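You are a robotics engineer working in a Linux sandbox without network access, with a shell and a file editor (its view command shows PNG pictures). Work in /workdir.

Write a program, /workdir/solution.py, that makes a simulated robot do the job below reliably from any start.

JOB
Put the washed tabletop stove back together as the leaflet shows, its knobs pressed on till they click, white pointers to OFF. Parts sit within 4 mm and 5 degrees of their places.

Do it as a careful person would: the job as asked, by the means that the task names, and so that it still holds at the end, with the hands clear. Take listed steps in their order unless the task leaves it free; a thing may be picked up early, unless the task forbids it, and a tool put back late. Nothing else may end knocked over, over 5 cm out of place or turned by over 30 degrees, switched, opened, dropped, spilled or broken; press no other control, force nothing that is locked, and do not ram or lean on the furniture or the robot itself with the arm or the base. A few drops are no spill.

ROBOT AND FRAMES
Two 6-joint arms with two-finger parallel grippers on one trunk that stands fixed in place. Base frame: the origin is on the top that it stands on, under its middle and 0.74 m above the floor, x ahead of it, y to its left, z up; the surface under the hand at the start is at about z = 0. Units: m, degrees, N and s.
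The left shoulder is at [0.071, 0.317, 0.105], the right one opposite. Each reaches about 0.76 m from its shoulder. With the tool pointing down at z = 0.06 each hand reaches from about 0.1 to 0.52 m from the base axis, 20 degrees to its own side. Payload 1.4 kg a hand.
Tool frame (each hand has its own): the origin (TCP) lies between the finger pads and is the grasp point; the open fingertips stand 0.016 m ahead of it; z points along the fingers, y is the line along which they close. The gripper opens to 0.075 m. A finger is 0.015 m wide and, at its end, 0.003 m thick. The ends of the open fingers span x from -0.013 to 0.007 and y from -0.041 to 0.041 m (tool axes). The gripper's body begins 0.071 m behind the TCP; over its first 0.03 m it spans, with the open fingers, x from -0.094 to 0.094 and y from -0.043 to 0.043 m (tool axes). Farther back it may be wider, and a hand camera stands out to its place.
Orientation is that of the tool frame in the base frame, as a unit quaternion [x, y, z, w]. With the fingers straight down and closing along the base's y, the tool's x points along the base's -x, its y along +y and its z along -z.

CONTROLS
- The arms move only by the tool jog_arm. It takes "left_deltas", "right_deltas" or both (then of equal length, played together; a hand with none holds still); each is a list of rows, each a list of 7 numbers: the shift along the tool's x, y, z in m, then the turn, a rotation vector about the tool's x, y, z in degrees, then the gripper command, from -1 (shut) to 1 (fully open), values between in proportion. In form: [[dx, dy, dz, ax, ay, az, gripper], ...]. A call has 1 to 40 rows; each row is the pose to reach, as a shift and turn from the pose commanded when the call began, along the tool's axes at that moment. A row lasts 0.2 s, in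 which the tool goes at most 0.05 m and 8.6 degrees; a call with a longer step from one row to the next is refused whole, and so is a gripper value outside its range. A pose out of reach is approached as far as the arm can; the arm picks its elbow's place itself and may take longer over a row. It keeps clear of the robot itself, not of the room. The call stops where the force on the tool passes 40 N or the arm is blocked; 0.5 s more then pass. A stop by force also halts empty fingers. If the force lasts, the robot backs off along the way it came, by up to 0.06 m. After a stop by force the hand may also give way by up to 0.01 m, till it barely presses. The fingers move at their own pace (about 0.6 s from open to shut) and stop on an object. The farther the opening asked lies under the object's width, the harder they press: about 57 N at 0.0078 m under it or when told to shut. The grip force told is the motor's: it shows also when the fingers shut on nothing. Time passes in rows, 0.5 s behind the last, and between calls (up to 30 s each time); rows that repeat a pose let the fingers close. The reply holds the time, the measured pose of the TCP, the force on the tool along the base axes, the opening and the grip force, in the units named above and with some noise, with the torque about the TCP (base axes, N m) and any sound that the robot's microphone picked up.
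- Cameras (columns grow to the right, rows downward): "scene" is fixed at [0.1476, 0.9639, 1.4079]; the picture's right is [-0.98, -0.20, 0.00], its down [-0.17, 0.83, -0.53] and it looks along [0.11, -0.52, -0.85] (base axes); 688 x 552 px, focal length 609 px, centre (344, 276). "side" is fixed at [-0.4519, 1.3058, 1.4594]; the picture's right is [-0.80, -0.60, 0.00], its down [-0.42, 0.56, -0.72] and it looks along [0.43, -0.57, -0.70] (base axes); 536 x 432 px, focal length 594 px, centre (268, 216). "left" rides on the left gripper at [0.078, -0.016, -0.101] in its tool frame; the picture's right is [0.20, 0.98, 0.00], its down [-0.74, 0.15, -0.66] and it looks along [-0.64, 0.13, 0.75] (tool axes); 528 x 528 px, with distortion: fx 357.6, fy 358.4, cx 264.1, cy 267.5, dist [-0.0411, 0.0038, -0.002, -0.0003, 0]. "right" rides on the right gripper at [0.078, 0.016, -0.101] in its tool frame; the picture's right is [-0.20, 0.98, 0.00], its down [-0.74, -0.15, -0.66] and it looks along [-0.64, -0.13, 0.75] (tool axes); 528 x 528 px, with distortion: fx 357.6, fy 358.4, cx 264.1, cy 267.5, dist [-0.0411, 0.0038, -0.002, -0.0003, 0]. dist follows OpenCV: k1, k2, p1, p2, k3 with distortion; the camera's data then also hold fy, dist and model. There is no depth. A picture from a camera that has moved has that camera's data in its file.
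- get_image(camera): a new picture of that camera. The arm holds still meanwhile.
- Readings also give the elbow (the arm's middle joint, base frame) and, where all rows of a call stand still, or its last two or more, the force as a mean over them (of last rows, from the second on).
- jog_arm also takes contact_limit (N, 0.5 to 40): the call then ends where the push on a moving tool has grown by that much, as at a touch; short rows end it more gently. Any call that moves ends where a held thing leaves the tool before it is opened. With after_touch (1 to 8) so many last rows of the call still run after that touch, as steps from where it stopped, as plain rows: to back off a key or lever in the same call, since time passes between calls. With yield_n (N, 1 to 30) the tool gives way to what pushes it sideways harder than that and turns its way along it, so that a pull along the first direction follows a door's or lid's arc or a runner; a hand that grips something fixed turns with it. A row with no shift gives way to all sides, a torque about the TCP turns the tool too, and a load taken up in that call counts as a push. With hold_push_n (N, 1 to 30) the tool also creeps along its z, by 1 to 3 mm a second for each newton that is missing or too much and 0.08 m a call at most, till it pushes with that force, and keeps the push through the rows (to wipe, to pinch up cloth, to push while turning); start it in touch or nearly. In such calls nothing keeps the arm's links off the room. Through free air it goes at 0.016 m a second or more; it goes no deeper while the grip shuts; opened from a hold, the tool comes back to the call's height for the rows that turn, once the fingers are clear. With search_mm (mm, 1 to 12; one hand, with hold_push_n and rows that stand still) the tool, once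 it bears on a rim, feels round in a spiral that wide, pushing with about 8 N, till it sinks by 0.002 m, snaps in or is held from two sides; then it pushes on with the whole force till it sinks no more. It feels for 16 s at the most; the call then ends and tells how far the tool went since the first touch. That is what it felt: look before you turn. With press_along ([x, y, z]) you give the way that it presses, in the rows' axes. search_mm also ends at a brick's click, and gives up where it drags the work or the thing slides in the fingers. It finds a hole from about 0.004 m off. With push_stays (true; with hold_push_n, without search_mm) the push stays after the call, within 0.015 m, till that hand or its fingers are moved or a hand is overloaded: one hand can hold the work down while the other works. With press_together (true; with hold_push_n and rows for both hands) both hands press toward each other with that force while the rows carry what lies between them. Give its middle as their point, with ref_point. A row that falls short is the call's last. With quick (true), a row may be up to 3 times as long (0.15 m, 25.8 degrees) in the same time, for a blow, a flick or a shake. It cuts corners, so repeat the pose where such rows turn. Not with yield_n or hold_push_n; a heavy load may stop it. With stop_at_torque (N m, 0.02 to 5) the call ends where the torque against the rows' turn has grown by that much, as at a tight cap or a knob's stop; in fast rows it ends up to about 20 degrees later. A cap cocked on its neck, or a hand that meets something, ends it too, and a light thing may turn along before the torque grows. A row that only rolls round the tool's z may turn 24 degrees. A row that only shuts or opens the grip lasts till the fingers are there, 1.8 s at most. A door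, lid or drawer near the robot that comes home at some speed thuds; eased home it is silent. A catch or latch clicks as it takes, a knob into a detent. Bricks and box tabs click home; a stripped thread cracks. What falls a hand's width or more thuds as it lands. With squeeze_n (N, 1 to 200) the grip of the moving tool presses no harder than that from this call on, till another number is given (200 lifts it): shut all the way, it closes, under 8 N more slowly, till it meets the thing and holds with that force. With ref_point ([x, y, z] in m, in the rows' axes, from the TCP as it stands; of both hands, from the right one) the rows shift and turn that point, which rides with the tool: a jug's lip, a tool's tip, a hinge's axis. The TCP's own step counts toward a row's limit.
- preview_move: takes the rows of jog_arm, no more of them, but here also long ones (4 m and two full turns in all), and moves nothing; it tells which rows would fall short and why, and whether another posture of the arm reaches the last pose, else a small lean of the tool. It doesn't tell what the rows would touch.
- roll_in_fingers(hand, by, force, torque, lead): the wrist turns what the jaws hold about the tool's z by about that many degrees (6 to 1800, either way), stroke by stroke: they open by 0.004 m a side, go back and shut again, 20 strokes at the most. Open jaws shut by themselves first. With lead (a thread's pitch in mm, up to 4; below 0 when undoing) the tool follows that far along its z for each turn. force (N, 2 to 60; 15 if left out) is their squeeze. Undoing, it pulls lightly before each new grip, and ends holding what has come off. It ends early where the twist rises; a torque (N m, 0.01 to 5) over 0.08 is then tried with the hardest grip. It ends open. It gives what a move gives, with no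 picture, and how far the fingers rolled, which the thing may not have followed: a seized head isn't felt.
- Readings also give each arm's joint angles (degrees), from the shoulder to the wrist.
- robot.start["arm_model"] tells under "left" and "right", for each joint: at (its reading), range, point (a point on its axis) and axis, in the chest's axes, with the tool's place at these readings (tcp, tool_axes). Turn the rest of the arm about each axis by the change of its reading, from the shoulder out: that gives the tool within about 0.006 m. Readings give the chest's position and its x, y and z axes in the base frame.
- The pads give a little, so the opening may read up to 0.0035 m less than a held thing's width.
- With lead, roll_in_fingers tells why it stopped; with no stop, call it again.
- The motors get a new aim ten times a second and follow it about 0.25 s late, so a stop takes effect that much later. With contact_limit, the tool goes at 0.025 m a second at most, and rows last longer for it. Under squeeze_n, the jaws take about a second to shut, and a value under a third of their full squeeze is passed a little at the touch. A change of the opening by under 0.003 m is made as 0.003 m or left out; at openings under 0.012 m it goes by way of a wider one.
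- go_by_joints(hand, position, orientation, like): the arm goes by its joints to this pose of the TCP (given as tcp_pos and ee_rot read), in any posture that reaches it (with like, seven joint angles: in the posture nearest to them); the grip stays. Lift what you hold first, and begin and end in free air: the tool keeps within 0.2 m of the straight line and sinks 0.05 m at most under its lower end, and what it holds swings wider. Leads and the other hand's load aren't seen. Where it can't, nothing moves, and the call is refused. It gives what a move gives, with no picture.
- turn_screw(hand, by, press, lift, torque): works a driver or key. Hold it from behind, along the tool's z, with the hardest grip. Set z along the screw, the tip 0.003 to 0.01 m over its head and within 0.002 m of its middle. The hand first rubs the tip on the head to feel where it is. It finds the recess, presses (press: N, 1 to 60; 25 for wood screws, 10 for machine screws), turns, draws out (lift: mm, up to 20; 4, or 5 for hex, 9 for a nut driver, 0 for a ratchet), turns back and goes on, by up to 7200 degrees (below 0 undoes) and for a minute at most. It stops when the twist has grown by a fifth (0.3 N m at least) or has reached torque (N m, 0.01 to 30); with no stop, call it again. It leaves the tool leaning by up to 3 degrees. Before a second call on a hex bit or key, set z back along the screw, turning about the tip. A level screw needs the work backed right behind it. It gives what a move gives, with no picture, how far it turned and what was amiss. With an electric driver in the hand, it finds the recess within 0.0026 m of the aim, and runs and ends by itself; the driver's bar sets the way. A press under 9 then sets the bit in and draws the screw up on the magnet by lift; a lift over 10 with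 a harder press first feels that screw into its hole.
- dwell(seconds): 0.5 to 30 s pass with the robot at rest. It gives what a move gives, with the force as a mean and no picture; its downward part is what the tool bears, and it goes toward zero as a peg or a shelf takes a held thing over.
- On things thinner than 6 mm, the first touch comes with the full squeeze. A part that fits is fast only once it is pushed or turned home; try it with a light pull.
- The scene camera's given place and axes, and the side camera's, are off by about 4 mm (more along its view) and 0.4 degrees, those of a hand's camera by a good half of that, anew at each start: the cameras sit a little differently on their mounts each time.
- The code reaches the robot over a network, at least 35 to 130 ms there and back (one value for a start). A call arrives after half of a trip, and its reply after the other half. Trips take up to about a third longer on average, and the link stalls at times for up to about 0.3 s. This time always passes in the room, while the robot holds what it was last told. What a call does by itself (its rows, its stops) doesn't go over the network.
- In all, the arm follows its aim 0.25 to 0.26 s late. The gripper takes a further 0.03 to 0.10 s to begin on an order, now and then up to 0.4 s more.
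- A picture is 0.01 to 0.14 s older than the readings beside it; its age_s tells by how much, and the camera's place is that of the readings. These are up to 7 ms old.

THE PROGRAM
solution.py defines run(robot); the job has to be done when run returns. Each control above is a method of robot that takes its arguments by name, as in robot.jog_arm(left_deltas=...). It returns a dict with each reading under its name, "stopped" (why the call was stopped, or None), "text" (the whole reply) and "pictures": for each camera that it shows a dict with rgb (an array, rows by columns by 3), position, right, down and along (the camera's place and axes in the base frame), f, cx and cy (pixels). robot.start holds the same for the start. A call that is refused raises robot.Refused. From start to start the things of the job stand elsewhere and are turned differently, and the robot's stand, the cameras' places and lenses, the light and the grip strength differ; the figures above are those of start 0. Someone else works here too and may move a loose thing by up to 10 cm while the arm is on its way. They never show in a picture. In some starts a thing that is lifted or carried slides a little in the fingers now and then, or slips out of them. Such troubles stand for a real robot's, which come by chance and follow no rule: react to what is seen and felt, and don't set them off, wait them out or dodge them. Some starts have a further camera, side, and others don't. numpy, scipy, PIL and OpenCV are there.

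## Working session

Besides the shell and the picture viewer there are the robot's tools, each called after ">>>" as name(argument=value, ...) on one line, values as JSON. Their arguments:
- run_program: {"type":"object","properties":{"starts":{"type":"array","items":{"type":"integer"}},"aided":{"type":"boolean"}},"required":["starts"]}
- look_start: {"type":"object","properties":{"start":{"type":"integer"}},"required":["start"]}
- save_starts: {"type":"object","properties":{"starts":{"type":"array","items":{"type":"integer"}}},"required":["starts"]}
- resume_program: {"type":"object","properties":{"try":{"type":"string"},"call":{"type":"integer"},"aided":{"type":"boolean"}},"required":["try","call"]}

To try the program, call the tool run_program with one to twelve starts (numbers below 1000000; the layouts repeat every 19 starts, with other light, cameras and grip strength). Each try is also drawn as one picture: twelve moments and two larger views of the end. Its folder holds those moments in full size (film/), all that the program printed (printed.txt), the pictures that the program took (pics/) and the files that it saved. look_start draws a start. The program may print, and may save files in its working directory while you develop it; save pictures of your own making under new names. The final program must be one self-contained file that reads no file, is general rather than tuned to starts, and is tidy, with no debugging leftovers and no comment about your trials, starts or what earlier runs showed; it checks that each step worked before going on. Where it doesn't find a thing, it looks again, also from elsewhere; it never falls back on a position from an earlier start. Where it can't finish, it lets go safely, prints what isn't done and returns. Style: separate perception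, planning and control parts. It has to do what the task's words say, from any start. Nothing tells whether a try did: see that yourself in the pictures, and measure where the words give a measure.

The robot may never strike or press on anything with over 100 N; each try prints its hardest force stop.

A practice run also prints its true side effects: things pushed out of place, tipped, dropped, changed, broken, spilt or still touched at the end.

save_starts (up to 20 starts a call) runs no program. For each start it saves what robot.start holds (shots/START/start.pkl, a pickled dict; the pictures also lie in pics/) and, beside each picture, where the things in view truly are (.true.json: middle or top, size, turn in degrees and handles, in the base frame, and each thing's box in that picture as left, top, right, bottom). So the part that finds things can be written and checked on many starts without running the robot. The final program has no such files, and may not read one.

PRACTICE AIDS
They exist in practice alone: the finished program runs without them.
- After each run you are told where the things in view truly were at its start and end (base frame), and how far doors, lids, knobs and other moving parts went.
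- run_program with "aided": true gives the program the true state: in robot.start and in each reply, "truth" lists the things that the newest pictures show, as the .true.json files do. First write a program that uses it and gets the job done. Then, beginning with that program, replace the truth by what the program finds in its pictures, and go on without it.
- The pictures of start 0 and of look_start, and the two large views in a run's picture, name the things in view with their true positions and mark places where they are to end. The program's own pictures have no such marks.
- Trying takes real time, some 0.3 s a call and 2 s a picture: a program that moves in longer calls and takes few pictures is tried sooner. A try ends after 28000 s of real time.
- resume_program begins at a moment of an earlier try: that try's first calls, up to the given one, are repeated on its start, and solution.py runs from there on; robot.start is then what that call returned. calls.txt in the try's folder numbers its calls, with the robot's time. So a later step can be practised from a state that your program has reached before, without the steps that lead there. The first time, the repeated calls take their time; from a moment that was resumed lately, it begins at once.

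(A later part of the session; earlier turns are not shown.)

>>> run_program(starts=[597,599,600,602,604,606])

```text
start 597: the program ran to its end; ended at 477 s after 248 calls; force stops 0; side effects: none; picture: runs/036_start597/film.png
truly, at the start (base frame, m): green tabletop stove middle [0.316, 0.103, 0.04], turned -88.0 degrees; drip bowl middle [0.465, -0.37, 0.017], turned -90.0 degrees; large flame ring middle [0.465, 0.475, 0.019], turned -90.0 degrees; large flame cover middle [0.354, -0.255, 0.017], turned 9.0 degrees; pot support middle [0.333, 0.67, 0.033], turned 91.0 degrees; drip bowl middle [0.496, -0.518, 0.017], turned -174.0 degrees; small flame ring middle [0.554, 0.366, 0.019], turned -6.0 degrees; small flame cover middle [0.265, -0.333, 0.017], turned -135.0 degrees; pot support middle [0.34, 0.44, 0.033], turned -90.0 degrees; drip bowl middle [0.222, -0.459, 0.017], turned 20.0 degrees; medium flame ring middle [0.575, 0.475, 0.017], turned -110.0 degrees; medium flame cover middle [0.259, -0.264, 0.017], turned -89.0 degrees; pot support middle [0.54, 0.644, 0.032], turned -60.0 degrees; wind guard middle [0.393, -0.199, 0.048], turned 1.0 degrees; red stove knob middle [0.181, 0.578, 0.019], turned -36.0 degrees; red stove knob middle [0.137, 0.515, 0.013], turned -124.0 degrees
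truly, at the end (base frame, m): green tabletop stove middle [0.316, 0.103, 0.04], turned -88.0 degrees; drip bowl middle [0.465, -0.37, 0.017], turned -90.0 degrees; large flame ring middle [0.465, 0.475, 0.019], turned -90.0 degrees; large flame cover middle [0.354, -0.255, 0.017], turned 9.0 degrees; pot support middle [0.333, 0.67, 0.033], turned 91.0 degrees; drip bowl middle [0.496, -0.518, 0.017], turned -174.0 degrees; small flame ring middle [0.554, 0.366, 0.019], turned -6.0 degrees; small flame cover middle [0.265, -0.333, 0.017], turned -135.0 degrees; pot support middle [0.34, 0.44, 0.033], turned -90.0 degrees; drip bowl middle [0.222, -0.459, 0.017], turned 20.0 degrees; medium flame ring middle [0.575, 0.475, 0.017], turned -110.0 degrees; medium flame cover middle [0.259, -0.264, 0.017], turned -89.0 degrees; pot support middle [0.54, 0.644, 0.032], turned -60.0 degrees; wind guard middle [0.403, 0.106, 0.093], turned 92.0 degrees; red stove knob middle [0.181, 0.578, 0.019], turned -36.0 degrees; red stove knob middle [0.137, 0.515, 0.013], turned -124.0 degrees
132 Setback: forced
154 Setback: the wind guard doesn't rest as it should
248 Not put on: drip bowl, drip bowl, drip bowl, large flame ring, small flame ring, medium flame ring, large flame cover, small flame cover, medium flame cover, pot support, pot support, pot support, knob, knob, knob.
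248 cpu 43 clock 477.1

start 599: the program ran to its end; ended at 471 s after 235 calls; force stops 0; side effects: none; picture: runs/036_start599/film.png
truly, at the start (base frame, m): green tabletop stove middle [0.313, 0.097, 0.04], turned -89.0 degrees; drip bowl middle [0.523, -0.266, 0.017], turned -1.0 degrees; large flame ring middle [0.499, 0.516, 0.019], turned 17.0 degrees; large flame cover middle [0.352, -0.278, 0.017], turned -90.0 degrees; pot support middle [0.34, 0.6, 0.033], turned -90.0 degrees; drip bowl middle [0.533, -0.445, 0.017], turned 58.0 degrees; small flame ring middle [0.58, 0.499, 0.015], turned -130.0 degrees; small flame cover middle [0.292, -0.328, 0.017], turned -90.0 degrees; pot support middle [0.34, 0.44, 0.033], turned -90.0 degrees; drip bowl middle [0.351, -0.473, 0.017], turned -139.0 degrees; medium flame ring middle [0.464, 0.389, 0.019], turned -116.0 degrees; pot support middle [0.512, 0.664, 0.033], turned 177.0 degrees; wind guard middle [0.396, -0.194, 0.048], turned 0.0 degrees; red stove knob middle [0.167, 0.51, 0.013], turned 64.0 degrees; red stove knob middle [0.136, 0.454, 0.013], turned -68.0 degrees; red stove knob middle [0.239, 0.6, 0.023], turned -85.0 degrees
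truly, at the end (base frame, m): green tabletop stove middle [0.313, 0.097, 0.04], turned -89.0 degrees; drip bowl middle [0.523, -0.266, 0.017], turned -1.0 degrees; large flame ring middle [0.499, 0.516, 0.019], turned 17.0 degrees; large flame cover middle [0.352, -0.278, 0.017], turned -90.0 degrees; pot support middle [0.34, 0.6, 0.033], turned -90.0 degrees; drip bowl middle [0.533, -0.445, 0.017], turned 58.0 degrees; small flame ring middle [0.58, 0.499, 0.015], turned -130.0 degrees; small flame cover middle [0.292, -0.328, 0.017], turned -90.0 degrees; pot support middle [0.34, 0.44, 0.033], turned -90.0 degrees; drip bowl middle [0.351, -0.473, 0.017], turned -139.0 degrees; medium flame ring middle [0.464, 0.389, 0.019], turned -116.0 degrees; medium flame cover middle [0.262, -0.258, 0.017], turned -90.0 degrees; pot support middle [0.512, 0.664, 0.033], turned 177.0 degrees; wind guard middle [0.4, 0.098, 0.093], turned 91.0 degrees; red stove knob middle [0.167, 0.51, 0.013], turned 64.0 degrees; red stove knob middle [0.136, 0.454, 0.013], turned -68.0 degrees
116 Setback: forced
138 Setback: the wind guard doesn't rest as it should
235 Not put on: drip bowl, drip bowl, drip bowl, large flame ring, small flame ring, medium flame ring, large flame cover, small flame cover, medium flame cover, pot support, pot support, pot support, knob, knob, knob.
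235 cpu 42 clock 470.5

start 600: the program ran to its end; ended at 379 s after 193 calls; force stops 0; side effects: none; picture: runs/036_start600/film.png
truly, at the start (base frame, m): green tabletop stove middle [0.323, 0.098, 0.04], turned -88.0 degrees; drip bowl middle [0.551, -0.293, 0.017], turned 137.0 degrees; large flame ring middle [0.465, 0.475, 0.019], turned -90.0 degrees; large flame cover middle [0.382, -0.296, 0.017], turned -86.0 degrees; pot support middle [0.34, 0.6, 0.033], turned -90.0 degrees; drip bowl middle [0.523, -0.484, 0.017], turned -114.0 degrees; small flame ring middle [0.553, 0.419, 0.019], turned -87.0 degrees; small flame cover middle [0.358, -0.381, 0.017], turned -2.0 degrees; pot support middle [0.34, 0.44, 0.033], turned -90.0 degrees; drip bowl middle [0.292, -0.506, 0.016], turned -106.0 degrees; medium flame ring middle [0.465, 0.398, 0.019], turned -90.0 degrees; medium flame cover middle [0.257, -0.33, 0.017], turned 72.0 degrees; pot support middle [0.49, 0.6, 0.033], turned -90.0 degrees; wind guard middle [0.38, -0.179, 0.048], turned 2.0 degrees; red stove knob middle [0.208, 0.632, 0.023], turned -35.0 degrees; red stove knob middle [0.204, 0.512, 0.023], turned 58.0 degrees
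truly, at the end (base frame, m): green tabletop stove middle [0.323, 0.098, 0.04], turned -88.0 degrees; drip bowl middle [0.551, -0.293, 0.017], turned 137.0 degrees; large flame ring middle [0.465, 0.475, 0.019], turned -90.0 degrees; large flame cover middle [0.382, -0.296, 0.017], turned -86.0 degrees; pot support middle [0.34, 0.6, 0.033], turned -90.0 degrees; drip bowl middle [0.523, -0.484, 0.017], turned -114.0 degrees; small flame ring middle [0.553, 0.419, 0.019], turned -87.0 degrees; small flame cover middle [0.358, -0.381, 0.017], turned -2.0 degrees; pot support middle [0.34, 0.44, 0.033], turned -90.0 degrees; drip bowl middle [0.292, -0.506, 0.016], turned -106.0 degrees; medium flame ring middle [0.465, 0.398, 0.019], turned -90.0 degrees; medium flame cover middle [0.257, -0.33, 0.017], turned 72.0 degrees; pot support middle [0.49, 0.6, 0.033], turned -90.0 degrees; wind guard middle [0.41, 0.102, 0.093], turned 92.0 degrees; red stove knob middle [0.208, 0.632, 0.023], turned -35.0 degrees; red stove knob middle [0.204, 0.512, 0.023], turned 58.0 degrees
115 Setback: forced
193 Not put on: drip bowl, drip bowl, drip bowl, large flame ring, small flame ring, medium flame ring, large flame cover, small flame cover, medium flame cover, pot support, pot support, pot support, knob, knob, knob.
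193 cpu 35 clock 379.0

start 602: the program ran to its end; ended at 360 s after 187 calls; force stops 0; side effects: none; picture: runs/036_start602/film.png
truly, at the start (base frame, m): green tabletop stove middle [0.336, 0.139, 0.04], turned -91.0 degrees; drip bowl middle [0.499, -0.23, 0.017], turned -164.0 degrees; large flame ring middle [0.467, 0.536, 0.019], turned -91.0 degrees; large flame cover middle [0.338, -0.224, 0.017], turned -91.0 degrees; pot support middle [0.346, 0.694, 0.033], turned -97.0 degrees; drip bowl middle [0.523, -0.43, 0.017], turned -80.0 degrees; small flame ring middle [0.581, 0.563, 0.016], turned -115.0 degrees; small flame cover middle [0.194, -0.369, 0.017], turned -86.0 degrees; pot support middle [0.358, 0.516, 0.033], turned 98.0 degrees; drip bowl middle [0.311, -0.428, 0.017], turned -131.0 degrees; medium flame ring middle [0.523, 0.411, 0.016], turned 73.0 degrees; medium flame cover middle [0.317, -0.302, 0.017], turned -147.0 degrees; pot support middle [0.493, 0.661, 0.033], turned -91.0 degrees; wind guard middle [0.384, -0.14, 0.048], turned -1.0 degrees; red stove knob middle [0.144, 0.474, 0.013], turned -110.0 degrees; red stove knob middle [0.16, 0.583, 0.013], turned 89.0 degrees
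truly, at the end (base frame, m): green tabletop stove middle [0.336, 0.139, 0.04], turned -91.0 degrees; drip bowl middle [0.499, -0.23, 0.017], turned -164.0 degrees; large flame ring middle [0.467, 0.536, 0.019], turned -91.0 degrees; large flame cover middle [0.338, -0.224, 0.017], turned -91.0 degrees; pot support middle [0.346, 0.694, 0.033], turned -97.0 degrees; drip bowl middle [0.523, -0.43, 0.017], turned -80.0 degrees; small flame ring middle [0.581, 0.563, 0.016], turned -115.0 degrees; small flame cover middle [0.194, -0.369, 0.017], turned -86.0 degrees; pot support middle [0.358, 0.516, 0.033], turned 98.0 degrees; drip bowl middle [0.311, -0.428, 0.017], turned -131.0 degrees; medium flame ring middle [0.523, 0.411, 0.016], turned 73.0 degrees; medium flame cover middle [0.317, -0.302, 0.017], turned -147.0 degrees; pot support middle [0.493, 0.661, 0.033], turned -91.0 degrees; wind guard middle [0.422, 0.139, 0.093], turned 89.0 degrees; red stove knob middle [0.144, 0.474, 0.013], turned -110.0 degrees; red stove knob middle [0.16, 0.583, 0.013], turned 89.0 degrees
123 Setback: forced
187 Not put on: drip bowl, drip bowl, drip bowl, large flame ring, small flame ring, medium flame ring, large flame cover, small flame cover, medium flame cover, pot support, pot support, pot support, knob, knob, knob.
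187 cpu 40 clock 359.9

start 604: the program ran to its end; ended at 369 s after 195 calls; force stops 0; side effects: none; picture: runs/036_start604/film.png
truly, at the start (base frame, m): green tabletop stove middle [0.313, 0.063, 0.04], turned -91.0 degrees; drip bowl middle [0.513, -0.355, 0.017], turned 72.0 degrees; large flame ring middle [0.565, 0.317, 0.016], turned -177.0 degrees; large flame cover middle [0.4, -0.352, 0.017], turned 93.0 degrees; pot support middle [0.34, 0.55, 0.033], turned -90.0 degrees; drip bowl middle [0.503, -0.571, 0.016], turned 72.0 degrees; small flame ring middle [0.535, 0.39, 0.019], turned -90.0 degrees; small flame cover middle [0.292, -0.424, 0.017], turned 60.0 degrees; pot support middle [0.34, 0.39, 0.033], turned -90.0 degrees; drip bowl middle [0.33, -0.55, 0.017], turned -123.0 degrees; medium flame ring middle [0.461, 0.395, 0.019], turned 72.0 degrees; pot support middle [0.534, 0.61, 0.031], turned -68.0 degrees; wind guard middle [0.399, -0.244, 0.048], turned -2.0 degrees; red stove knob middle [0.154, 0.473, 0.013], turned 58.0 degrees; red stove knob middle [0.231, 0.605, 0.023], turned 173.0 degrees; red stove knob middle [0.166, 0.357, 0.013], turned -88.0 degrees
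truly, at the end (base frame, m): green tabletop stove middle [0.313, 0.063, 0.04], turned -91.0 degrees; drip bowl middle [0.513, -0.355, 0.017], turned 72.0 degrees; large flame ring middle [0.565, 0.317, 0.016], turned -177.0 degrees; large flame cover middle [0.4, -0.352, 0.017], turned 93.0 degrees; pot support middle [0.34, 0.55, 0.033], turned -90.0 degrees; drip bowl middle [0.503, -0.571, 0.016], turned 72.0 degrees; small flame ring middle [0.535, 0.39, 0.019], turned -90.0 degrees; small flame cover middle [0.292, -0.424, 0.017], turned 60.0 degrees; pot support middle [0.34, 0.39, 0.033], turned -90.0 degrees; drip bowl middle [0.33, -0.55, 0.017], turned -123.0 degrees; medium flame ring middle [0.461, 0.395, 0.019], turned 72.0 degrees; medium flame cover middle [0.262, -0.304, 0.017], turned -92.0 degrees; pot support middle [0.534, 0.61, 0.031], turned -68.0 degrees; wind guard middle [0.4, 0.063, 0.093], turned 89.0 degrees; red stove knob middle [0.154, 0.473, 0.013], turned 58.0 degrees; red stove knob middle [0.231, 0.605, 0.023], turned 173.0 degrees
117 Setback: forced
195 Not put on: drip bowl, drip bowl, drip bowl, large flame ring, small flame ring, medium flame ring, large flame cover, small flame cover, medium flame cover, pot support, pot support, pot support, knob, knob, knob.
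195 cpu 35 clock 368.6

start 606: the program ran to its end; ended at 379 s after 178 calls; force stops 0; side effects: none; picture: runs/036_start606/film.png
truly, at the start (base frame, m): green tabletop stove middle [0.263, 0.051, 0.04], turned -87.0 degrees; drip bowl middle [0.427, -0.365, 0.017], turned 45.0 degrees; large flame ring middle [0.499, 0.459, 0.019], turned -50.0 degrees; large flame cover middle [0.333, -0.516, 0.017], turned 48.0 degrees; pot support middle [0.292, 0.558, 0.033], turned -86.0 degrees; drip bowl middle [0.497, -0.529, 0.017], turned 107.0 degrees; small flame ring middle [0.516, 0.341, 0.019], turned 100.0 degrees; small flame cover middle [0.239, -0.381, 0.017], turned -89.0 degrees; pot support middle [0.303, 0.399, 0.033], turned -86.0 degrees; drip bowl middle [0.184, -0.499, 0.017], turned -33.0 degrees; medium flame ring middle [0.405, 0.451, 0.019], turned -4.0 degrees; pot support middle [0.507, 0.612, 0.031], turned -174.0 degrees; wind guard middle [0.341, -0.245, 0.048], turned 1.0 degrees; red stove knob middle [0.159, 0.602, 0.023], turned -6.0 degrees; red stove knob middle [0.104, 0.486, 0.013], turned -89.0 degrees; red stove knob middle [0.164, 0.403, 0.023], turned 121.0 degrees
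truly, at the end (base frame, m): green tabletop stove middle [0.263, 0.051, 0.04], turned -87.0 degrees; drip bowl middle [0.427, -0.365, 0.017], turned 45.0 degrees; large flame ring middle [0.499, 0.459, 0.019], turned -50.0 degrees; large flame cover middle [0.333, -0.516, 0.017], turned 48.0 degrees; pot support middle [0.292, 0.558, 0.033], turned -86.0 degrees; drip bowl middle [0.497, -0.529, 0.017], turned 107.0 degrees; small flame ring middle [0.516, 0.341, 0.019], turned 100.0 degrees; small flame cover middle [0.239, -0.381, 0.017], turned -89.0 degrees; pot support middle [0.303, 0.399, 0.033], turned -86.0 degrees; drip bowl middle [0.184, -0.499, 0.017], turned -33.0 degrees; medium flame ring middle [0.405, 0.451, 0.019], turned -4.0 degrees; medium flame cover middle [0.207, -0.312, 0.017], turned -89.0 degrees; pot support middle [0.507, 0.612, 0.031], turned -174.0 degrees; wind guard middle [0.35, 0.054, 0.093], turned 93.0 degrees; red stove knob middle [0.159, 0.602, 0.023], turned -6.0 degrees; red stove knob middle [0.104, 0.486, 0.013], turned -89.0 degrees
113 Setback: forced
178 Not put on: drip bowl, drip bowl, drip bowl, large flame ring, small flame ring, medium flame ring, large flame cover, small flame cover, medium flame cover, pot support, pot support, pot support, knob, knob, knob.
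178 cpu 40 clock 378.5
```

```bash
cd /workdir; for d in runs/036*; do echo "== $d"; awk '/ > wind guard/{f=1} f' $d/dev.txt | grep -v brush | sed -E 's/ +/ /g' | cut -c1-120 | grep -vE "width|Not put|cpu"; done
```

```text
== runs/036_start597
 81 > wind guard 0 right final cost 8.9 lean 35 
 89 reach [ 0.4 0.4 -0.2]
 92 cramped False [-219.9 180. -306. -1.5 0.2]
 98 both 0.7 [-0.1 0.6 -0.2 -0.3 0.4 -0.2] [ 2.8 -3.4 -3.8 45.9 48.1]
125 both 0.71 [ 0.2 0.3 -0.5 -0.1 -0.3 -0. ] [-0.2 -0.6 -6.7 12.5 41.7]
125 FORCED mode 0
132 both 0.79 [-1. 0.7 -0.4 -0.4 -0.3 0.3] [-0.2 3.1 0. -1. 26.7]
132 Setback: forced
132 cramped False [-0.2 3.1 0. -1. 26.7]
145 guard 0.73 [ 1.5 -0.6 12.2 -3.8 -0.6 0.5]
154 guard 0.71 [ 0.7 -0.7 13.4 -4. -1. 0.3]
154 Setback: the wind guard doesn't rest as it should
163 guard 0.69 [ 0.9 0.2 -1.1 0. 0.5 0.1]
165 under 0.8 [-0.1 -0. 0.1 -0. -0. -0.1]
165 > wind guard 0 left final cost 5.6 lean 28 
169 reach [0.7 1. 1.2]
172 cramped False [ 0.8 -2.5 -0.9 68.1 40.8]
178 both 0.72 [ 0.7 0.2 -0.1 0.3 -0.2 0. ] [-1.3 -0. -0.4 52.8 48.9]
202 both 0.69 [ 0.3 -1. -0.7 -0.8 -0.2 0.2] [ 0.8 -0.2 -4.7 9.4 32.9]
225 both 0.61 [ 0.2 -0.4 -0.3 0.8 -0.3 -0.4] [ 0.2 2.7 0.3 -2.1 0. ]
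238 guard 0.73 [-5.8 -0.1 -3.2 0.1 4.6 0.1]
238 inspect
247 guard 0.7 [-5.7 -0.3 -2.6 0.1 4.3 0.1]
== runs/036_start599
 81 > wind guard 0 right final cost 7.7 lean 30 
 85 reach [1.6 0.2 0.6]
 88 cramped False [-210.5 189.4 -292.8 -2.2 -2.2]
 94 both 0.73 [-0.1 -5.3 -7.6 -6.6 -0.8 0.3] [ 4.3 0.8 -8.5 28.3 68.4]
109 both 0.73 [ 1.3 -0.8 -1. -0.9 -0.2 -0.5] [-0.2 -3.2 -1.7 -1.1 34.9]
109 FORCED mode 1
116 both 0.72 [-1.4 -1.1 0.3 -0.5 0.2 0.1] [-0.6 3. 0. -0.1 27.9]
116 Setback: forced
116 cramped False [-0.6 3. 0. -0.1 27.9]
129 guard 0.72 [ 1.5 -0.5 13.1 -3.9 1.2 0.5]
138 guard 0.75 [ 1.9 -0.7 12.4 -4. 1.4 0.4]
138 Setback: the wind guard doesn't rest as it should
147 guard 0.73 [ 0.4 0.7 -0.5 0.1 0.2 0.2]
149 under 0.91 [-0.4 -0.1 -0.2 0. 0. -0.3]
149 > wind guard 0 left final cost 6.8 lean 34 
157 reach [ 1.3 -0. -0.1]
160 cramped False [-1.1 -1.4 0.7 71.5 43.6]
166 both 0.72 [ 0.3 0.5 2.2 0. -0.9 0.1] [-1.9 -1.7 -0.2 54.9 49.5]
191 both 0.69 [ 1.1 -3. 0.1 -2.9 -0.1 0.1] [ 0.7 -0.8 0.7 21.2 27.7]
212 both 0.57 [-0.3 2. -3. 2.3 0.5 0.8] [ 3.4 -1.7 -0.8 -6.8 3.2]
225 guard 0.66 [ 1.3 -0.2 -2.1 0.3 0.4 0.3]
225 inspect
234 guard 0.69 [-3.3 -0.7 -1.2 0. 3.3 -0.1]
== runs/036_start600
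 75 > wind guard 0 right final cost 9.5 lean 35 
 79 reach [0.8 0.2 0.3]
 82 cramped False [-239.4 160.5 -282.8 -3.3 0.2]
 88 both 0.77 [ 0.1 1. 0. -0.6 -0.1 0.4] [ 1.6 -0.2 -1.2 48.1 52.2]
114 both 0.81 [ 0.1 -0.3 -1.4 -0.2 -0.2 -0.3] [-0. -2.1 -3.6 1.4 33.3]
114 FORCED mode 2
115 Setback: forced
115 cramped False [-1.2 0.2 0.5 10.9 45.3]
116 cramped False [ 1.9 2.8 -0.3 43.5 73.5]
121 both 0.73 [-1.1 0.8 0.6 -0.2 0. 0. ] [ 0.8 1.7 0.6 43.2 74.9]
146 both 0.75 [ 1.7 -0.5 1. 0.5 -0.3 -0.2] [-0.3 -1.2 -6.2 14.5 40.3]
170 both 0.7 [-1.1 -2. -2.8 -2.1 0.1 0.3] [-0.7 0.1 1.1 -0.6 3. ]
183 guard 0.64 [-2.5 0.7 -1.4 -0.1 3.3 0. ]
183 inspect
192 guard 0.69 [-3.7 1.1 -1.4 -0. 4.1 -0. ]
== runs/036_start602
 81 > wind guard 0 right final cost 13.9 lean 40 
 87 reach [ 0.7 -0.4 -0. ]
 90 cramped False [-234.1 165.9 -280.8 -0.8 -0.7]
 96 both 0.68 [ 1.2 8.1 -1.6 -0.4 0.4 -0.1] [ 0.9 -2. 6.3 45.5 48.7]
122 both 0.75 [ 0. -7.9 0.7 0.4 -0.8 -0.1] [ -0.6 -0.3 -13. 3.4 34.4]
122 FORCED mode 2
123 Setback: forced
123 cramped False [-0.4 -1.4 -1.1 11.1 47.4]
123 cramped False [-0.4 -1.4 -1.1 11.1 47.4]
128 both 0.78 [-0.1 -1.4 1.2 0.1 -0.2 0.1] [-0.9 -1.2 -2.3 12.8 48.4]
143 both 0.74 [ 0.7 1.1 -1.3 0.5 0.2 0.1] [-1.2 -0. -4.4 9.3 36. ]
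164 both 0.77 [-0.8 -0.9 -1.3 -1.6 0.3 -0.2] [ 0.1 -1. 1.3 -0.5 1.2]
177 guard 0.66 [-4.2 1.1 -1.1 0. 1.9 0. ]
177 inspect
186 guard 0.56 [-3.8 0.9 -0.8 -0. 1.1 -0.1]
== runs/036_start604
 75 > wind guard 0 right final cost 4.8 lean 30 
 85 reach [0.6 0.1 0.5]
 88 cramped False [-195.3 204.5 -306.6 -2.4 -1.1]
 94 both 0.71 [-0.4 -0.4 1.2 -0.3 0.3 0.3] [ 1.5 -2.9 -3.5 49.9 52. ]
116 both 0.79 [ 0.2 -0.1 -1.3 -0.2 0.3 -0.7] [ 0.3 -2.5 -6.1 -0.6 33.9]
116 FORCED mode 2
117 Setback: forced
117 cramped False [ 0.1 -2.1 -1.5 9.8 44.9]
118 cramped False [ 0.8 -2.6 -3.5 46.4 79. ]
123 both 0.76 [-0.1 1. 0.6 -0.2 -0.2 0.3] [-0.3 -1.6 -2.4 46.4 80.1]
149 both 0.77 [-0. 0.5 0.3 1.4 -0.5 -0. ] [-0.8 0.3 -5. 9.5 31.4]
172 both 0.74 [-0.4 0.2 -1.6 -1.2 0.2 -0.1] [-0.1 0.1 1.4 -2.1 -0. ]
185 guard 0.75 [ 0. 0.8 -0.9 0. 0.8 0.1]
185 inspect
194 guard 0.75 [ 0.1 1.1 -2. 0.2 1. 0.2]
== runs/036_start606
 75 > wind guard 0 right final cost 2.6 lean 24 
 81 reach [ 0.2 0.3 -0. ]
 84 cramped False [-217.1 182.8 -299. -3.4 1.7]
 90 both 0.6 [-0.9 -2.6 2.7 -0.1 0.2 -0.1] [ 4.5 -0.1 -4.5 54.9 50.5]
112 both 0.63 [ 0.5 -0.4 -0.7 -0.1 -0.1 0.1] [-0.7 0.9 -5.4 5.3 38.1]
112 FORCED mode 2
113 Setback: forced
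113 cramped False [-1.2 1.1 -1. 9.9 44.9]
114 cramped False [ 8.5 9.3 7.9 63.5 80.8]
119 both 0.57 [-0.4 -2.6 -1.9 -0.5 0.3 0.2] [ 7.4 9.8 5.3 60. 80.7]
134 both 0.61 [ 0.5 2. 1.7 0.6 -0.4 -0.3] [-0.5 -2.7 -9. 4.6 40.7]
155 both 0.5 [ 0.1 0. -1.1 -1.2 -0.3 -0.2] [ 1.1 -0.5 -1.7 -4.2 1.3]
168 guard 0.67 [-0.9 -3.2 1. -1.4 0.5 -0.5]
168 inspect
177 guard 0.72 [-0.8 -2.4 0.2 -1.1 0.4 -0.5]
```

```bash
cd /workdir; cp -r src src_036; cat final.sh; cat src/a_base.py; sed -n 22,55p src/b_models.py; sed -n 148,273p src/b_models.py
```

```text
#!/bin/bash
cd /workdir; cat src/[a-z]_*.py | grep -v '^ *print("   ' | grep -v '^ *print(" >"' > solution.py; python3 -m py_compile solution.py && wc -l solution.py && python3 lint.py
"""Reassemble the tabletop stove with two arms.

Sections: geometry, models, perception, planning, control, task.
Lengths are in metres, angles in radians, poses are 4x4 matrices.
"""
import collections
import contextlib
import dataclasses
import functools
import itertools

import cv2
import numpy as np
from scipy.spatial.transform import Rotation

cv2.setNumThreads(1)

# ======================================================================
# Geometry
# ======================================================================
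MM = 0.001
DEG = np.pi / 180
UP = np.array([0.0, 0.0, 1.0])
SIDE = {"left": 1, "right": -1}


def axis_rotation(axis, angle):
    """Rotation matrices about a coordinate axis; angle may be an array."""
    angle = np.asarray(angle, float)
    i, j = (axis + 1) % 3, (axis + 2) % 3
    rot = np.zeros(angle.shape + (3, 3))
    rot[..., axis, axis] = 1
    rot[..., i, i] = rot[..., j, j] = np.cos(angle)
    rot[..., j, i] = np.sin(angle)
    rot[..., i, j] = -rot[..., j, i]
    return rot


def rot_x(angle):
    return axis_rotation(0, angle)


def rot_y(angle):
    return axis_rotation(1, angle)


def rot_z(angle):
    return axis_rotation(2, angle)


def pose(rot=np.eye(3), pos=(0, 0, 0)):
    rot, pos = np.asarray(rot, float), np.asarray(pos, float)
    out = np.zeros(np.broadcast_shapes(rot.shape[:-2], pos.shape[:-1]) + (4, 4))
    out[..., :3, :3], out[..., :3, 3], out[..., 3, 3] = rot, pos, 1
    return out


def shift(x=0.0, y=0.0, z=0.0):
    return pose(pos=(x, y, z))


def inv(frame):
    rot = np.swapaxes(frame[..., :3, :3], -1, -2)
    return pose(rot, -(rot @ frame[..., :3, 3:])[..., 0])


def apply(frame, points):
    """Points (n, 3) taken through one pose or through a stack of poses."""
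    return np.asarray(points) @ np.swapaxes(frame[..., :3, :3], -1, -2) + (
        frame[:3, 3] if frame.ndim == 2 else frame[..., None, :3, 3])


def from_vector(vector):
    """Pose from a shift and a rotation vector."""
    vector = np.array(vector, float)
    return pose(Rotation.from_rotvec(vector[..., 3:]).as_matrix(), vector[..., :3])


def to_vector(frame):
    turn = Rotation.from_matrix(frame[..., :3, :3]).as_rotvec()
    return np.concatenate([frame[..., :3, 3], turn], -1)


def norm(vectors):
    return np.linalg.norm(vectors, axis=-1)


def unit(vectors):
    return vectors / np.maximum(norm(vectors)[..., None], 1e-12)


def yaw_of(frame):
    return np.arctan2(frame[1, 0] - frame[0, 1], frame[0, 0] + frame[1, 1])


def tilt_of(frame):
    return np.arccos(np.clip(frame[2, 2], -1, 1))


def tool_rotation(yaw, lean):
    """Fingers down, leaning forward by lean towards the compass direction yaw."""
    return rot_z(yaw) @ rot_y(-np.asarray(lean)) @ np.diag([-1.0, 1.0, -1.0])


class Shape:
    """A union of upright tubes (r_in, r_out, z0, z1) and boxes (yaw, x0, x1, y0, y1, z0, z1)."""

    def __init__(self, tubes=(), boxes=()):
        self.tubes = np.array(tubes, float).reshape(-1, 4) * MM
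        boxes = np.array(boxes, float).reshape(-1, 7)
        self.turns = rot_z(boxes[:, 0] * DEG)
        self.low, self.high = boxes[:, 1::2] * MM, boxes[:, 2::2] * MM
        reach = [np.hypot(r, max(abs(a), abs(b))) for _, r, a, b in self.tubes]
        self.reach = max(reach + list(norm(np.maximum(abs(self.low), abs(self.high)))))

    def distance(self, points):
        """Signed distance of the points from the surface."""
        best = np.full(points.shape[:-1], np.inf)
        radial = np.hypot(points[..., 0], points[..., 1])
        for r_in, r_out, z0, z1 in self.tubes:
            a = np.maximum(radial - r_out, r_in - radial) if r_in else radial - r_out
            b = np.maximum(points[..., 2] - z1, z0 - points[..., 2])
            outer = np.hypot(np.maximum(a, 0), np.maximum(b, 0))
            best = np.minimum(best, outer + np.minimum(np.maximum(a, b), 0))
        for turn, low, high in zip(self.turns, self.low, self.high):
            gap = abs(points @ turn - (low + high) / 2) - (high - low) / 2
            best = np.minimum(best, norm(np.maximum(gap, 0)) + np.minimum(gap.max(-1), 0))
        return best

    def hit(self, eye, rays):
        """For rays eye + t * ray, the first t inside the shape (inf where they miss)."""
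        rays = np.where(abs(rays) < 1e-9, 1e-9, rays)
        best = np.full(len(rays), np.inf)
        a = rays[:, 0] ** 2 + rays[:, 1] ** 2
        mid = -(rays[:, :2] @ eye[:2]) / a
        near = mid ** 2 - eye[:2] @ eye[:2] / a
        for r_in, r_out, z0, z1 in self.tubes:
            t0, t1 = (z0 - eye[2]) / rays[:, 2], (z1 - eye[2]) / rays[:, 2]
            outer = np.sqrt(np.maximum(near + r_out ** 2 / a, 0))
            inner = np.sqrt(np.maximum(near + r_in ** 2 / a, 0))
            enter = np.maximum(np.minimum(t0, t1), mid - outer)
            enter = np.where(abs(enter - mid) < inner, mid + inner, enter)
            leave = np.minimum(np.maximum(t0, t1), mid + outer)
            best = np.where((enter < leave) & (leave > 0), np.minimum(best, enter), best)
        for turn, low, high in zip(self.turns, self.low, self.high):
            origin, along = eye @ turn, rays @ turn + 1e-12
            t0, t1 = (low - origin) / along, (high - origin) / along
            enter, leave = np.minimum(t0, t1).max(1), np.maximum(t0, t1).min(1)
            best = np.where((enter < leave) & (leave > 0), np.minimum(best, enter), best)
        return best

    def edges(self, eye, step, like=None):
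        """Points and tangents on all edges, and on the tubes' outlines as seen from eye."""
        like = like or self
        points, tangents = [], []

        def add_line(a, b, length):
            count = max(1, int(length / step))
            points.append(a + np.outer((np.arange(count) + 0.5) / count, b - a))
            tangents.append(np.tile(unit(b - a), (count, 1)))

        for (r_in, r_out, z0, z1), size in zip(self.tubes, like.tubes):
            for radius, nominal in ((r_in, size[0]), (r_out, size[1])):
                if nominal > 0:
                    angle = np.linspace(0, 2 * np.pi, int(2 * np.pi * nominal / step), False)
                    c, s = np.cos(angle), np.sin(angle)
                    for z in (z0, z1) if size[3] - size[2] > 2.5 * MM else (z1,):
                        points.append(np.stack([radius * c, radius * s, 0 * c + z], 1))
                        tangents.append(np.stack([-s, c, 0 * c], 1))
            spread = np.arccos(min(1.0, r_out / max(norm(eye[:2]), 1e-6)))
            for angle in np.arctan2(eye[1], eye[0]) + np.array([-spread, spread]):
                foot = np.array([r_out * np.cos(angle), r_out * np.sin(angle), z0])
                add_line(foot, foot + UP * (z1 - z0), size[3] - size[2])
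        for turn, low, high, size in zip(self.turns, self.low, self.high, like.high - like.low):
            for axis in np.nonzero(size > step)[0]:
                for corner in range(4):
                    a = low.copy()
                    for bit in (0, 1):
                        if corner >> bit & 1:
                            a[(axis + 1 + bit) % 3] = high[(axis + 1 + bit) % 3]
                    b = a.copy()
                    b[axis] = high[axis]
                    add_line(turn @ a, turn @ b, size[axis])
        return np.vstack(points), np.vstack(tangents)


def chain(side, q):
    """Tool pose, and a point on and the direction of each joint axis."""
    q = np.moveaxis(np.asarray(q, float), -1, 0)
    turret = rot_z(q[0])
    upper = turret @ rot_y(q[1])
    fore = upper @ rot_y(q[2])
    wrist = fore @ rot_y(q[3])
    hand = wrist @ rot_x(q[4]) @ rot_z(q[5])
    shoulder = arm_base(side) + turret[..., 0] * SHOULDER_OFFSET
    elbow = shoulder + upper[..., 2] * UPPER_ARM
    pitch = elbow + fore @ FOREARM
    swivel = pitch + wrist[..., 2] * WRIST_LINK
    points = [0 * shoulder + arm_base(side), shoulder, elbow, pitch, swivel, swivel]
    axes = [turret[..., 2]] + [turret[..., 1]] * 3 + [wrist[..., 0], hand[..., 2]]
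    return pose(hand, swivel + hand @ HAND), np.stack(points, -2), np.stack(axes, -2)


def forward(side, q):
    return chain(side, q)[0]


def wrist_place(side, tool):
    """The turret's angle, and in its plane: the hand's rotation, its pitch, and the wrist out and up."""
    swivel = tool[..., :3, 3] - tool[..., :3, :3] @ HAND - arm_base(side)
    turret = np.arctan2(swivel[..., 1], swivel[..., 0])
    rest = rot_z(-turret) @ tool[..., :3, :3]
    pitch = np.arctan2(rest[..., 0, 2], rest[..., 2, 2]) % (2 * np.pi)
    out = norm(swivel[..., :2]) - SHOULDER_OFFSET - WRIST_LINK * np.sin(pitch)
    return turret, rest, pitch, out, swivel[..., 2] - WRIST_LINK * np.cos(pitch)


def inverse(side, tool):
CLIP_VIEW = np.array([CLIP_X - 0.01, 0.18, 0.05])    # a camera aimed here sees the left clip and the guard's end


def oval(centre, width, height):
    angle = np.linspace(0, 2 * np.pi, 25)
    return np.c_[centre + width * np.cos(angle), height * np.sin(angle)]


# The words round each stem: their place beside it, and their strokes in mm as one reads them.
WORDS = {
    "HI": ((0.0, 0.0312), [[(-5.45, -4.85), (-5.45, 4.85)], [(0.97, -4.85), (0.97, 4.85)],
                           [(-5.45, 0), (0.97, 0)], [(5.45, -4.85), (5.45, 4.85)]]),
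    "LO": ((0.0, -0.0311), [[(-7.3, -4.85), (-7.3, 4), (-1.45, 4)], oval(3.7, 3.7, 4.1)]),
    "OFF": ((0.0279, 0.0002), [oval(-7.3, 3.3, 3.6), [(-0.97, 4.35), (-0.97, -3.5), (4.2, -3.5)],
                               [(-0.97, 0.2), (3.9, 0.2)], [(6.4, 0.2), (11.35, 0.2)],
                               [(6.4, 4.35), (6.4, -3.5), (11.65, -3.5)]]),
}
LETTERING = [(word, np.array([STEM_X + x, k * BURNER_PITCH + y, 0.0]))
             for k in (-1, 0, 1) for word, ((x, y), _) in WORDS.items()]

# The leaflet leans back on a stand behind the stove. Its frame is at the middle of its lower edge, z up its face.
LEAFLET = Shape(boxes=[(0, -2, 170, -212, 212, -20, 304)])
LEAFLET_FACE = Shape(boxes=[(0, 0, 1, -210, 210, 0, 302)])
LEAFLET_LEAN = pose(rot_y(30 * DEG))
NEAREST_LEAFLET = pose(rot_y(20 * DEG), (0.135, 0, -PLATE_HEIGHT))      # from the stove, as long as it isn't found
# The camera pole stands between the arms' feet.
TRUNK = [(Shape([(0, 55, 0, 900)]), np.eye(4))] + [
    (Shape([(0, 40, -105, 0)], [(0, -37, 37, -100, 100, -105, -88)]), shift(*arm_base(side))) for side in (1, -1)]
FOOT = Shape(boxes=[(0, -15, 15, -85, 85, -105, -58)])     # the core of an arm's foot, from the arm's base
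# The arms keep to the table round the stove: beyond it are walls and the window sill.
BOUNDS = Shape(boxes=[(0, -900, 900, -1000, -745, -100, 900), (0, -900, 900, 850, 1000, -100, 900),
                      (0, 425, 900, -900, 900, -100, 900), (0, 375, 900, -900, 900, 160, 900)])
BOARD_HEIGHT = 0.01
TABLE_LEVEL = 0.007     # loose parts lie about this high: on a board, beside it or over its edge


def fixtures(stove, leaflet):
    """Shapes and poses of the large things that stay where they are."""
    return [(CASING, stove), (LEAFLET, stove @ leaflet), (BOUNDS, shift(*stove[:3, 3]))] + TRUNK


def fittings(stove):
    return [(shape, stove @ place) for shape, place in FITTINGS]


@dataclasses.dataclass(eq=False)
class Kind:
    """A sort of part. Its frame has the origin in the middle of its underside, z up."""
    name: str
    family: str
    shape: Shape
    radius: float
    height: float
    turns: int      # it looks the same so many times in a full turn; 0 for round parts
    seats: list     # its places in the stove's frame
    lead: float     # how far above its seat it first meets what guides it
    guide: tuple = None     # the shape that it goes onto, and that shape's pose from the seat

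    @property
    def is_wide(self):
        """Whether it goes round a burner, and is too large for the free parts of the plate."""
        return self.family in ("bowl", "support")

    @property
    def waist(self):
        """The middle of its first tube."""
        return UP * self.shape.tubes[0, 2:].mean()

    @property
    def face(self):
        """Points that show its hue: on the top of its first tube, or within a ring, whose top mirrors the room."""
        r_in, r_out, _, top = self.shape.tubes[0]
        radius = (r_in + r_out) / 2 if r_in else 0.75 * r_out
        return rot_z(np.arange(16) * np.pi / 8) @ [radius, 0, self.waist[2] if self.family == "ring" else top]


def burner_seats(z, x=BURNER_X, sizes=BURNERS):
    return [shift(x, BURNERS[size] * BURNER_PITCH, z) for size in sizes]


BOWL = Kind("drip bowl", "bowl", Shape([(21.4, 50, 0, 3), (50, 52, 3, 14)]),
            0.052, 0.014, 0, burner_seats(0), 0.012)
RINGS = [Kind(size + " flame ring", "ring", Shape([(bore, radius, 0, 17)]),
              radius * MM, 0.017, 0, burner_seats(0.012, sizes=[size]), 0.010, (POSTS[size], shift(z=-0.012)))
         for size, bore, radius in (("large", 17.5, 28.6), ("small", 10, 19.15), ("medium", 13.45, 23.6))]
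COVERS = [Kind(size + " flame cover", "cover", Shape([(0, radius, 6, 13.1), (0, spigot, 0, 6)]),
               radius * MM, 0.014, 0, burner_seats(0.023, sizes=[size]), 0.006, (ring.shape, shift(z=-0.011)))
          for ring, size, spigot, radius in zip(RINGS, BURNERS, (16, 8.3, 12), (30, 20.5, 25))]
SUPPORT = Kind("pot support", "support",
               Shape([(53.5, 59.9, 0, 11.6)], [(yaw, *box) for yaw in (45, 135, 225, 315) for box in (
                   (55, 62, -2.6, 2.6, 11.6, 34.2), (34.5, 62, -2.6, 2.6, 34.2, 44.5))]),
               0.063, 0.045, 4, burner_seats(0), 0.014)
GUARD_BOXES = [(0, -1, 1, -200, 200, 0, 67), (0, -4, 4, -200, 200, 67, 75)]
GUARD = Kind("wind guard", "guard", Shape(boxes=GUARD_BOXES), 0.2, 0.075, 2, [shift(CLIP_X)], 0.025)
TRIM = Shape(boxes=GUARD_BOXES[1:])
POINTER = (0, 1.9, 13.8, -1.7, 1.7, 25, 25.5)
KNOB = Kind("knob", "knob", Shape([(0, 16.1, 0, 8.9)], [(0, -14.6, 14.6, -5.4, 5.4, 8.9, 25), POINTER]),
            0.016, 0.026, 1, burner_seats(0.003, STEM_X), 0.0095, (STEM, shift(z=-0.003)))
HOME = 0.003    # a part that stops higher than this over its seat has caught on something
TOPPLED = 60 * DEG      # a part that is tilted more than this lies on its side or upside down
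STEPS = [[BOWL], RINGS, COVERS, [SUPPORT], [GUARD], [KNOB]]
KINDS = [kind for step in STEPS for kind in step]


@functools.lru_cache(None)
def outline(kind):
    return kind.shape.edges(np.array([1.0, 0, 0]), min(0.012, kind.radius / 2))[0]


@dataclasses.dataclass(eq=False)
class Thing:
    """A part that has been seen."""
    kind: Kind
    frame: np.ndarray
    score: float = 0.0
    range: float = 0.0      # from how far it was seen
    seat: int = None        # which of its kind's seats it has been put on
    doubtful: bool = False  # it may no longer be where it was seen

    @property
    def middle(self):
        return apply(self.frame, UP * self.kind.height / 2)

    @property
    def toppled(self):
        return tilt_of(self.frame) > TOPPLED
```

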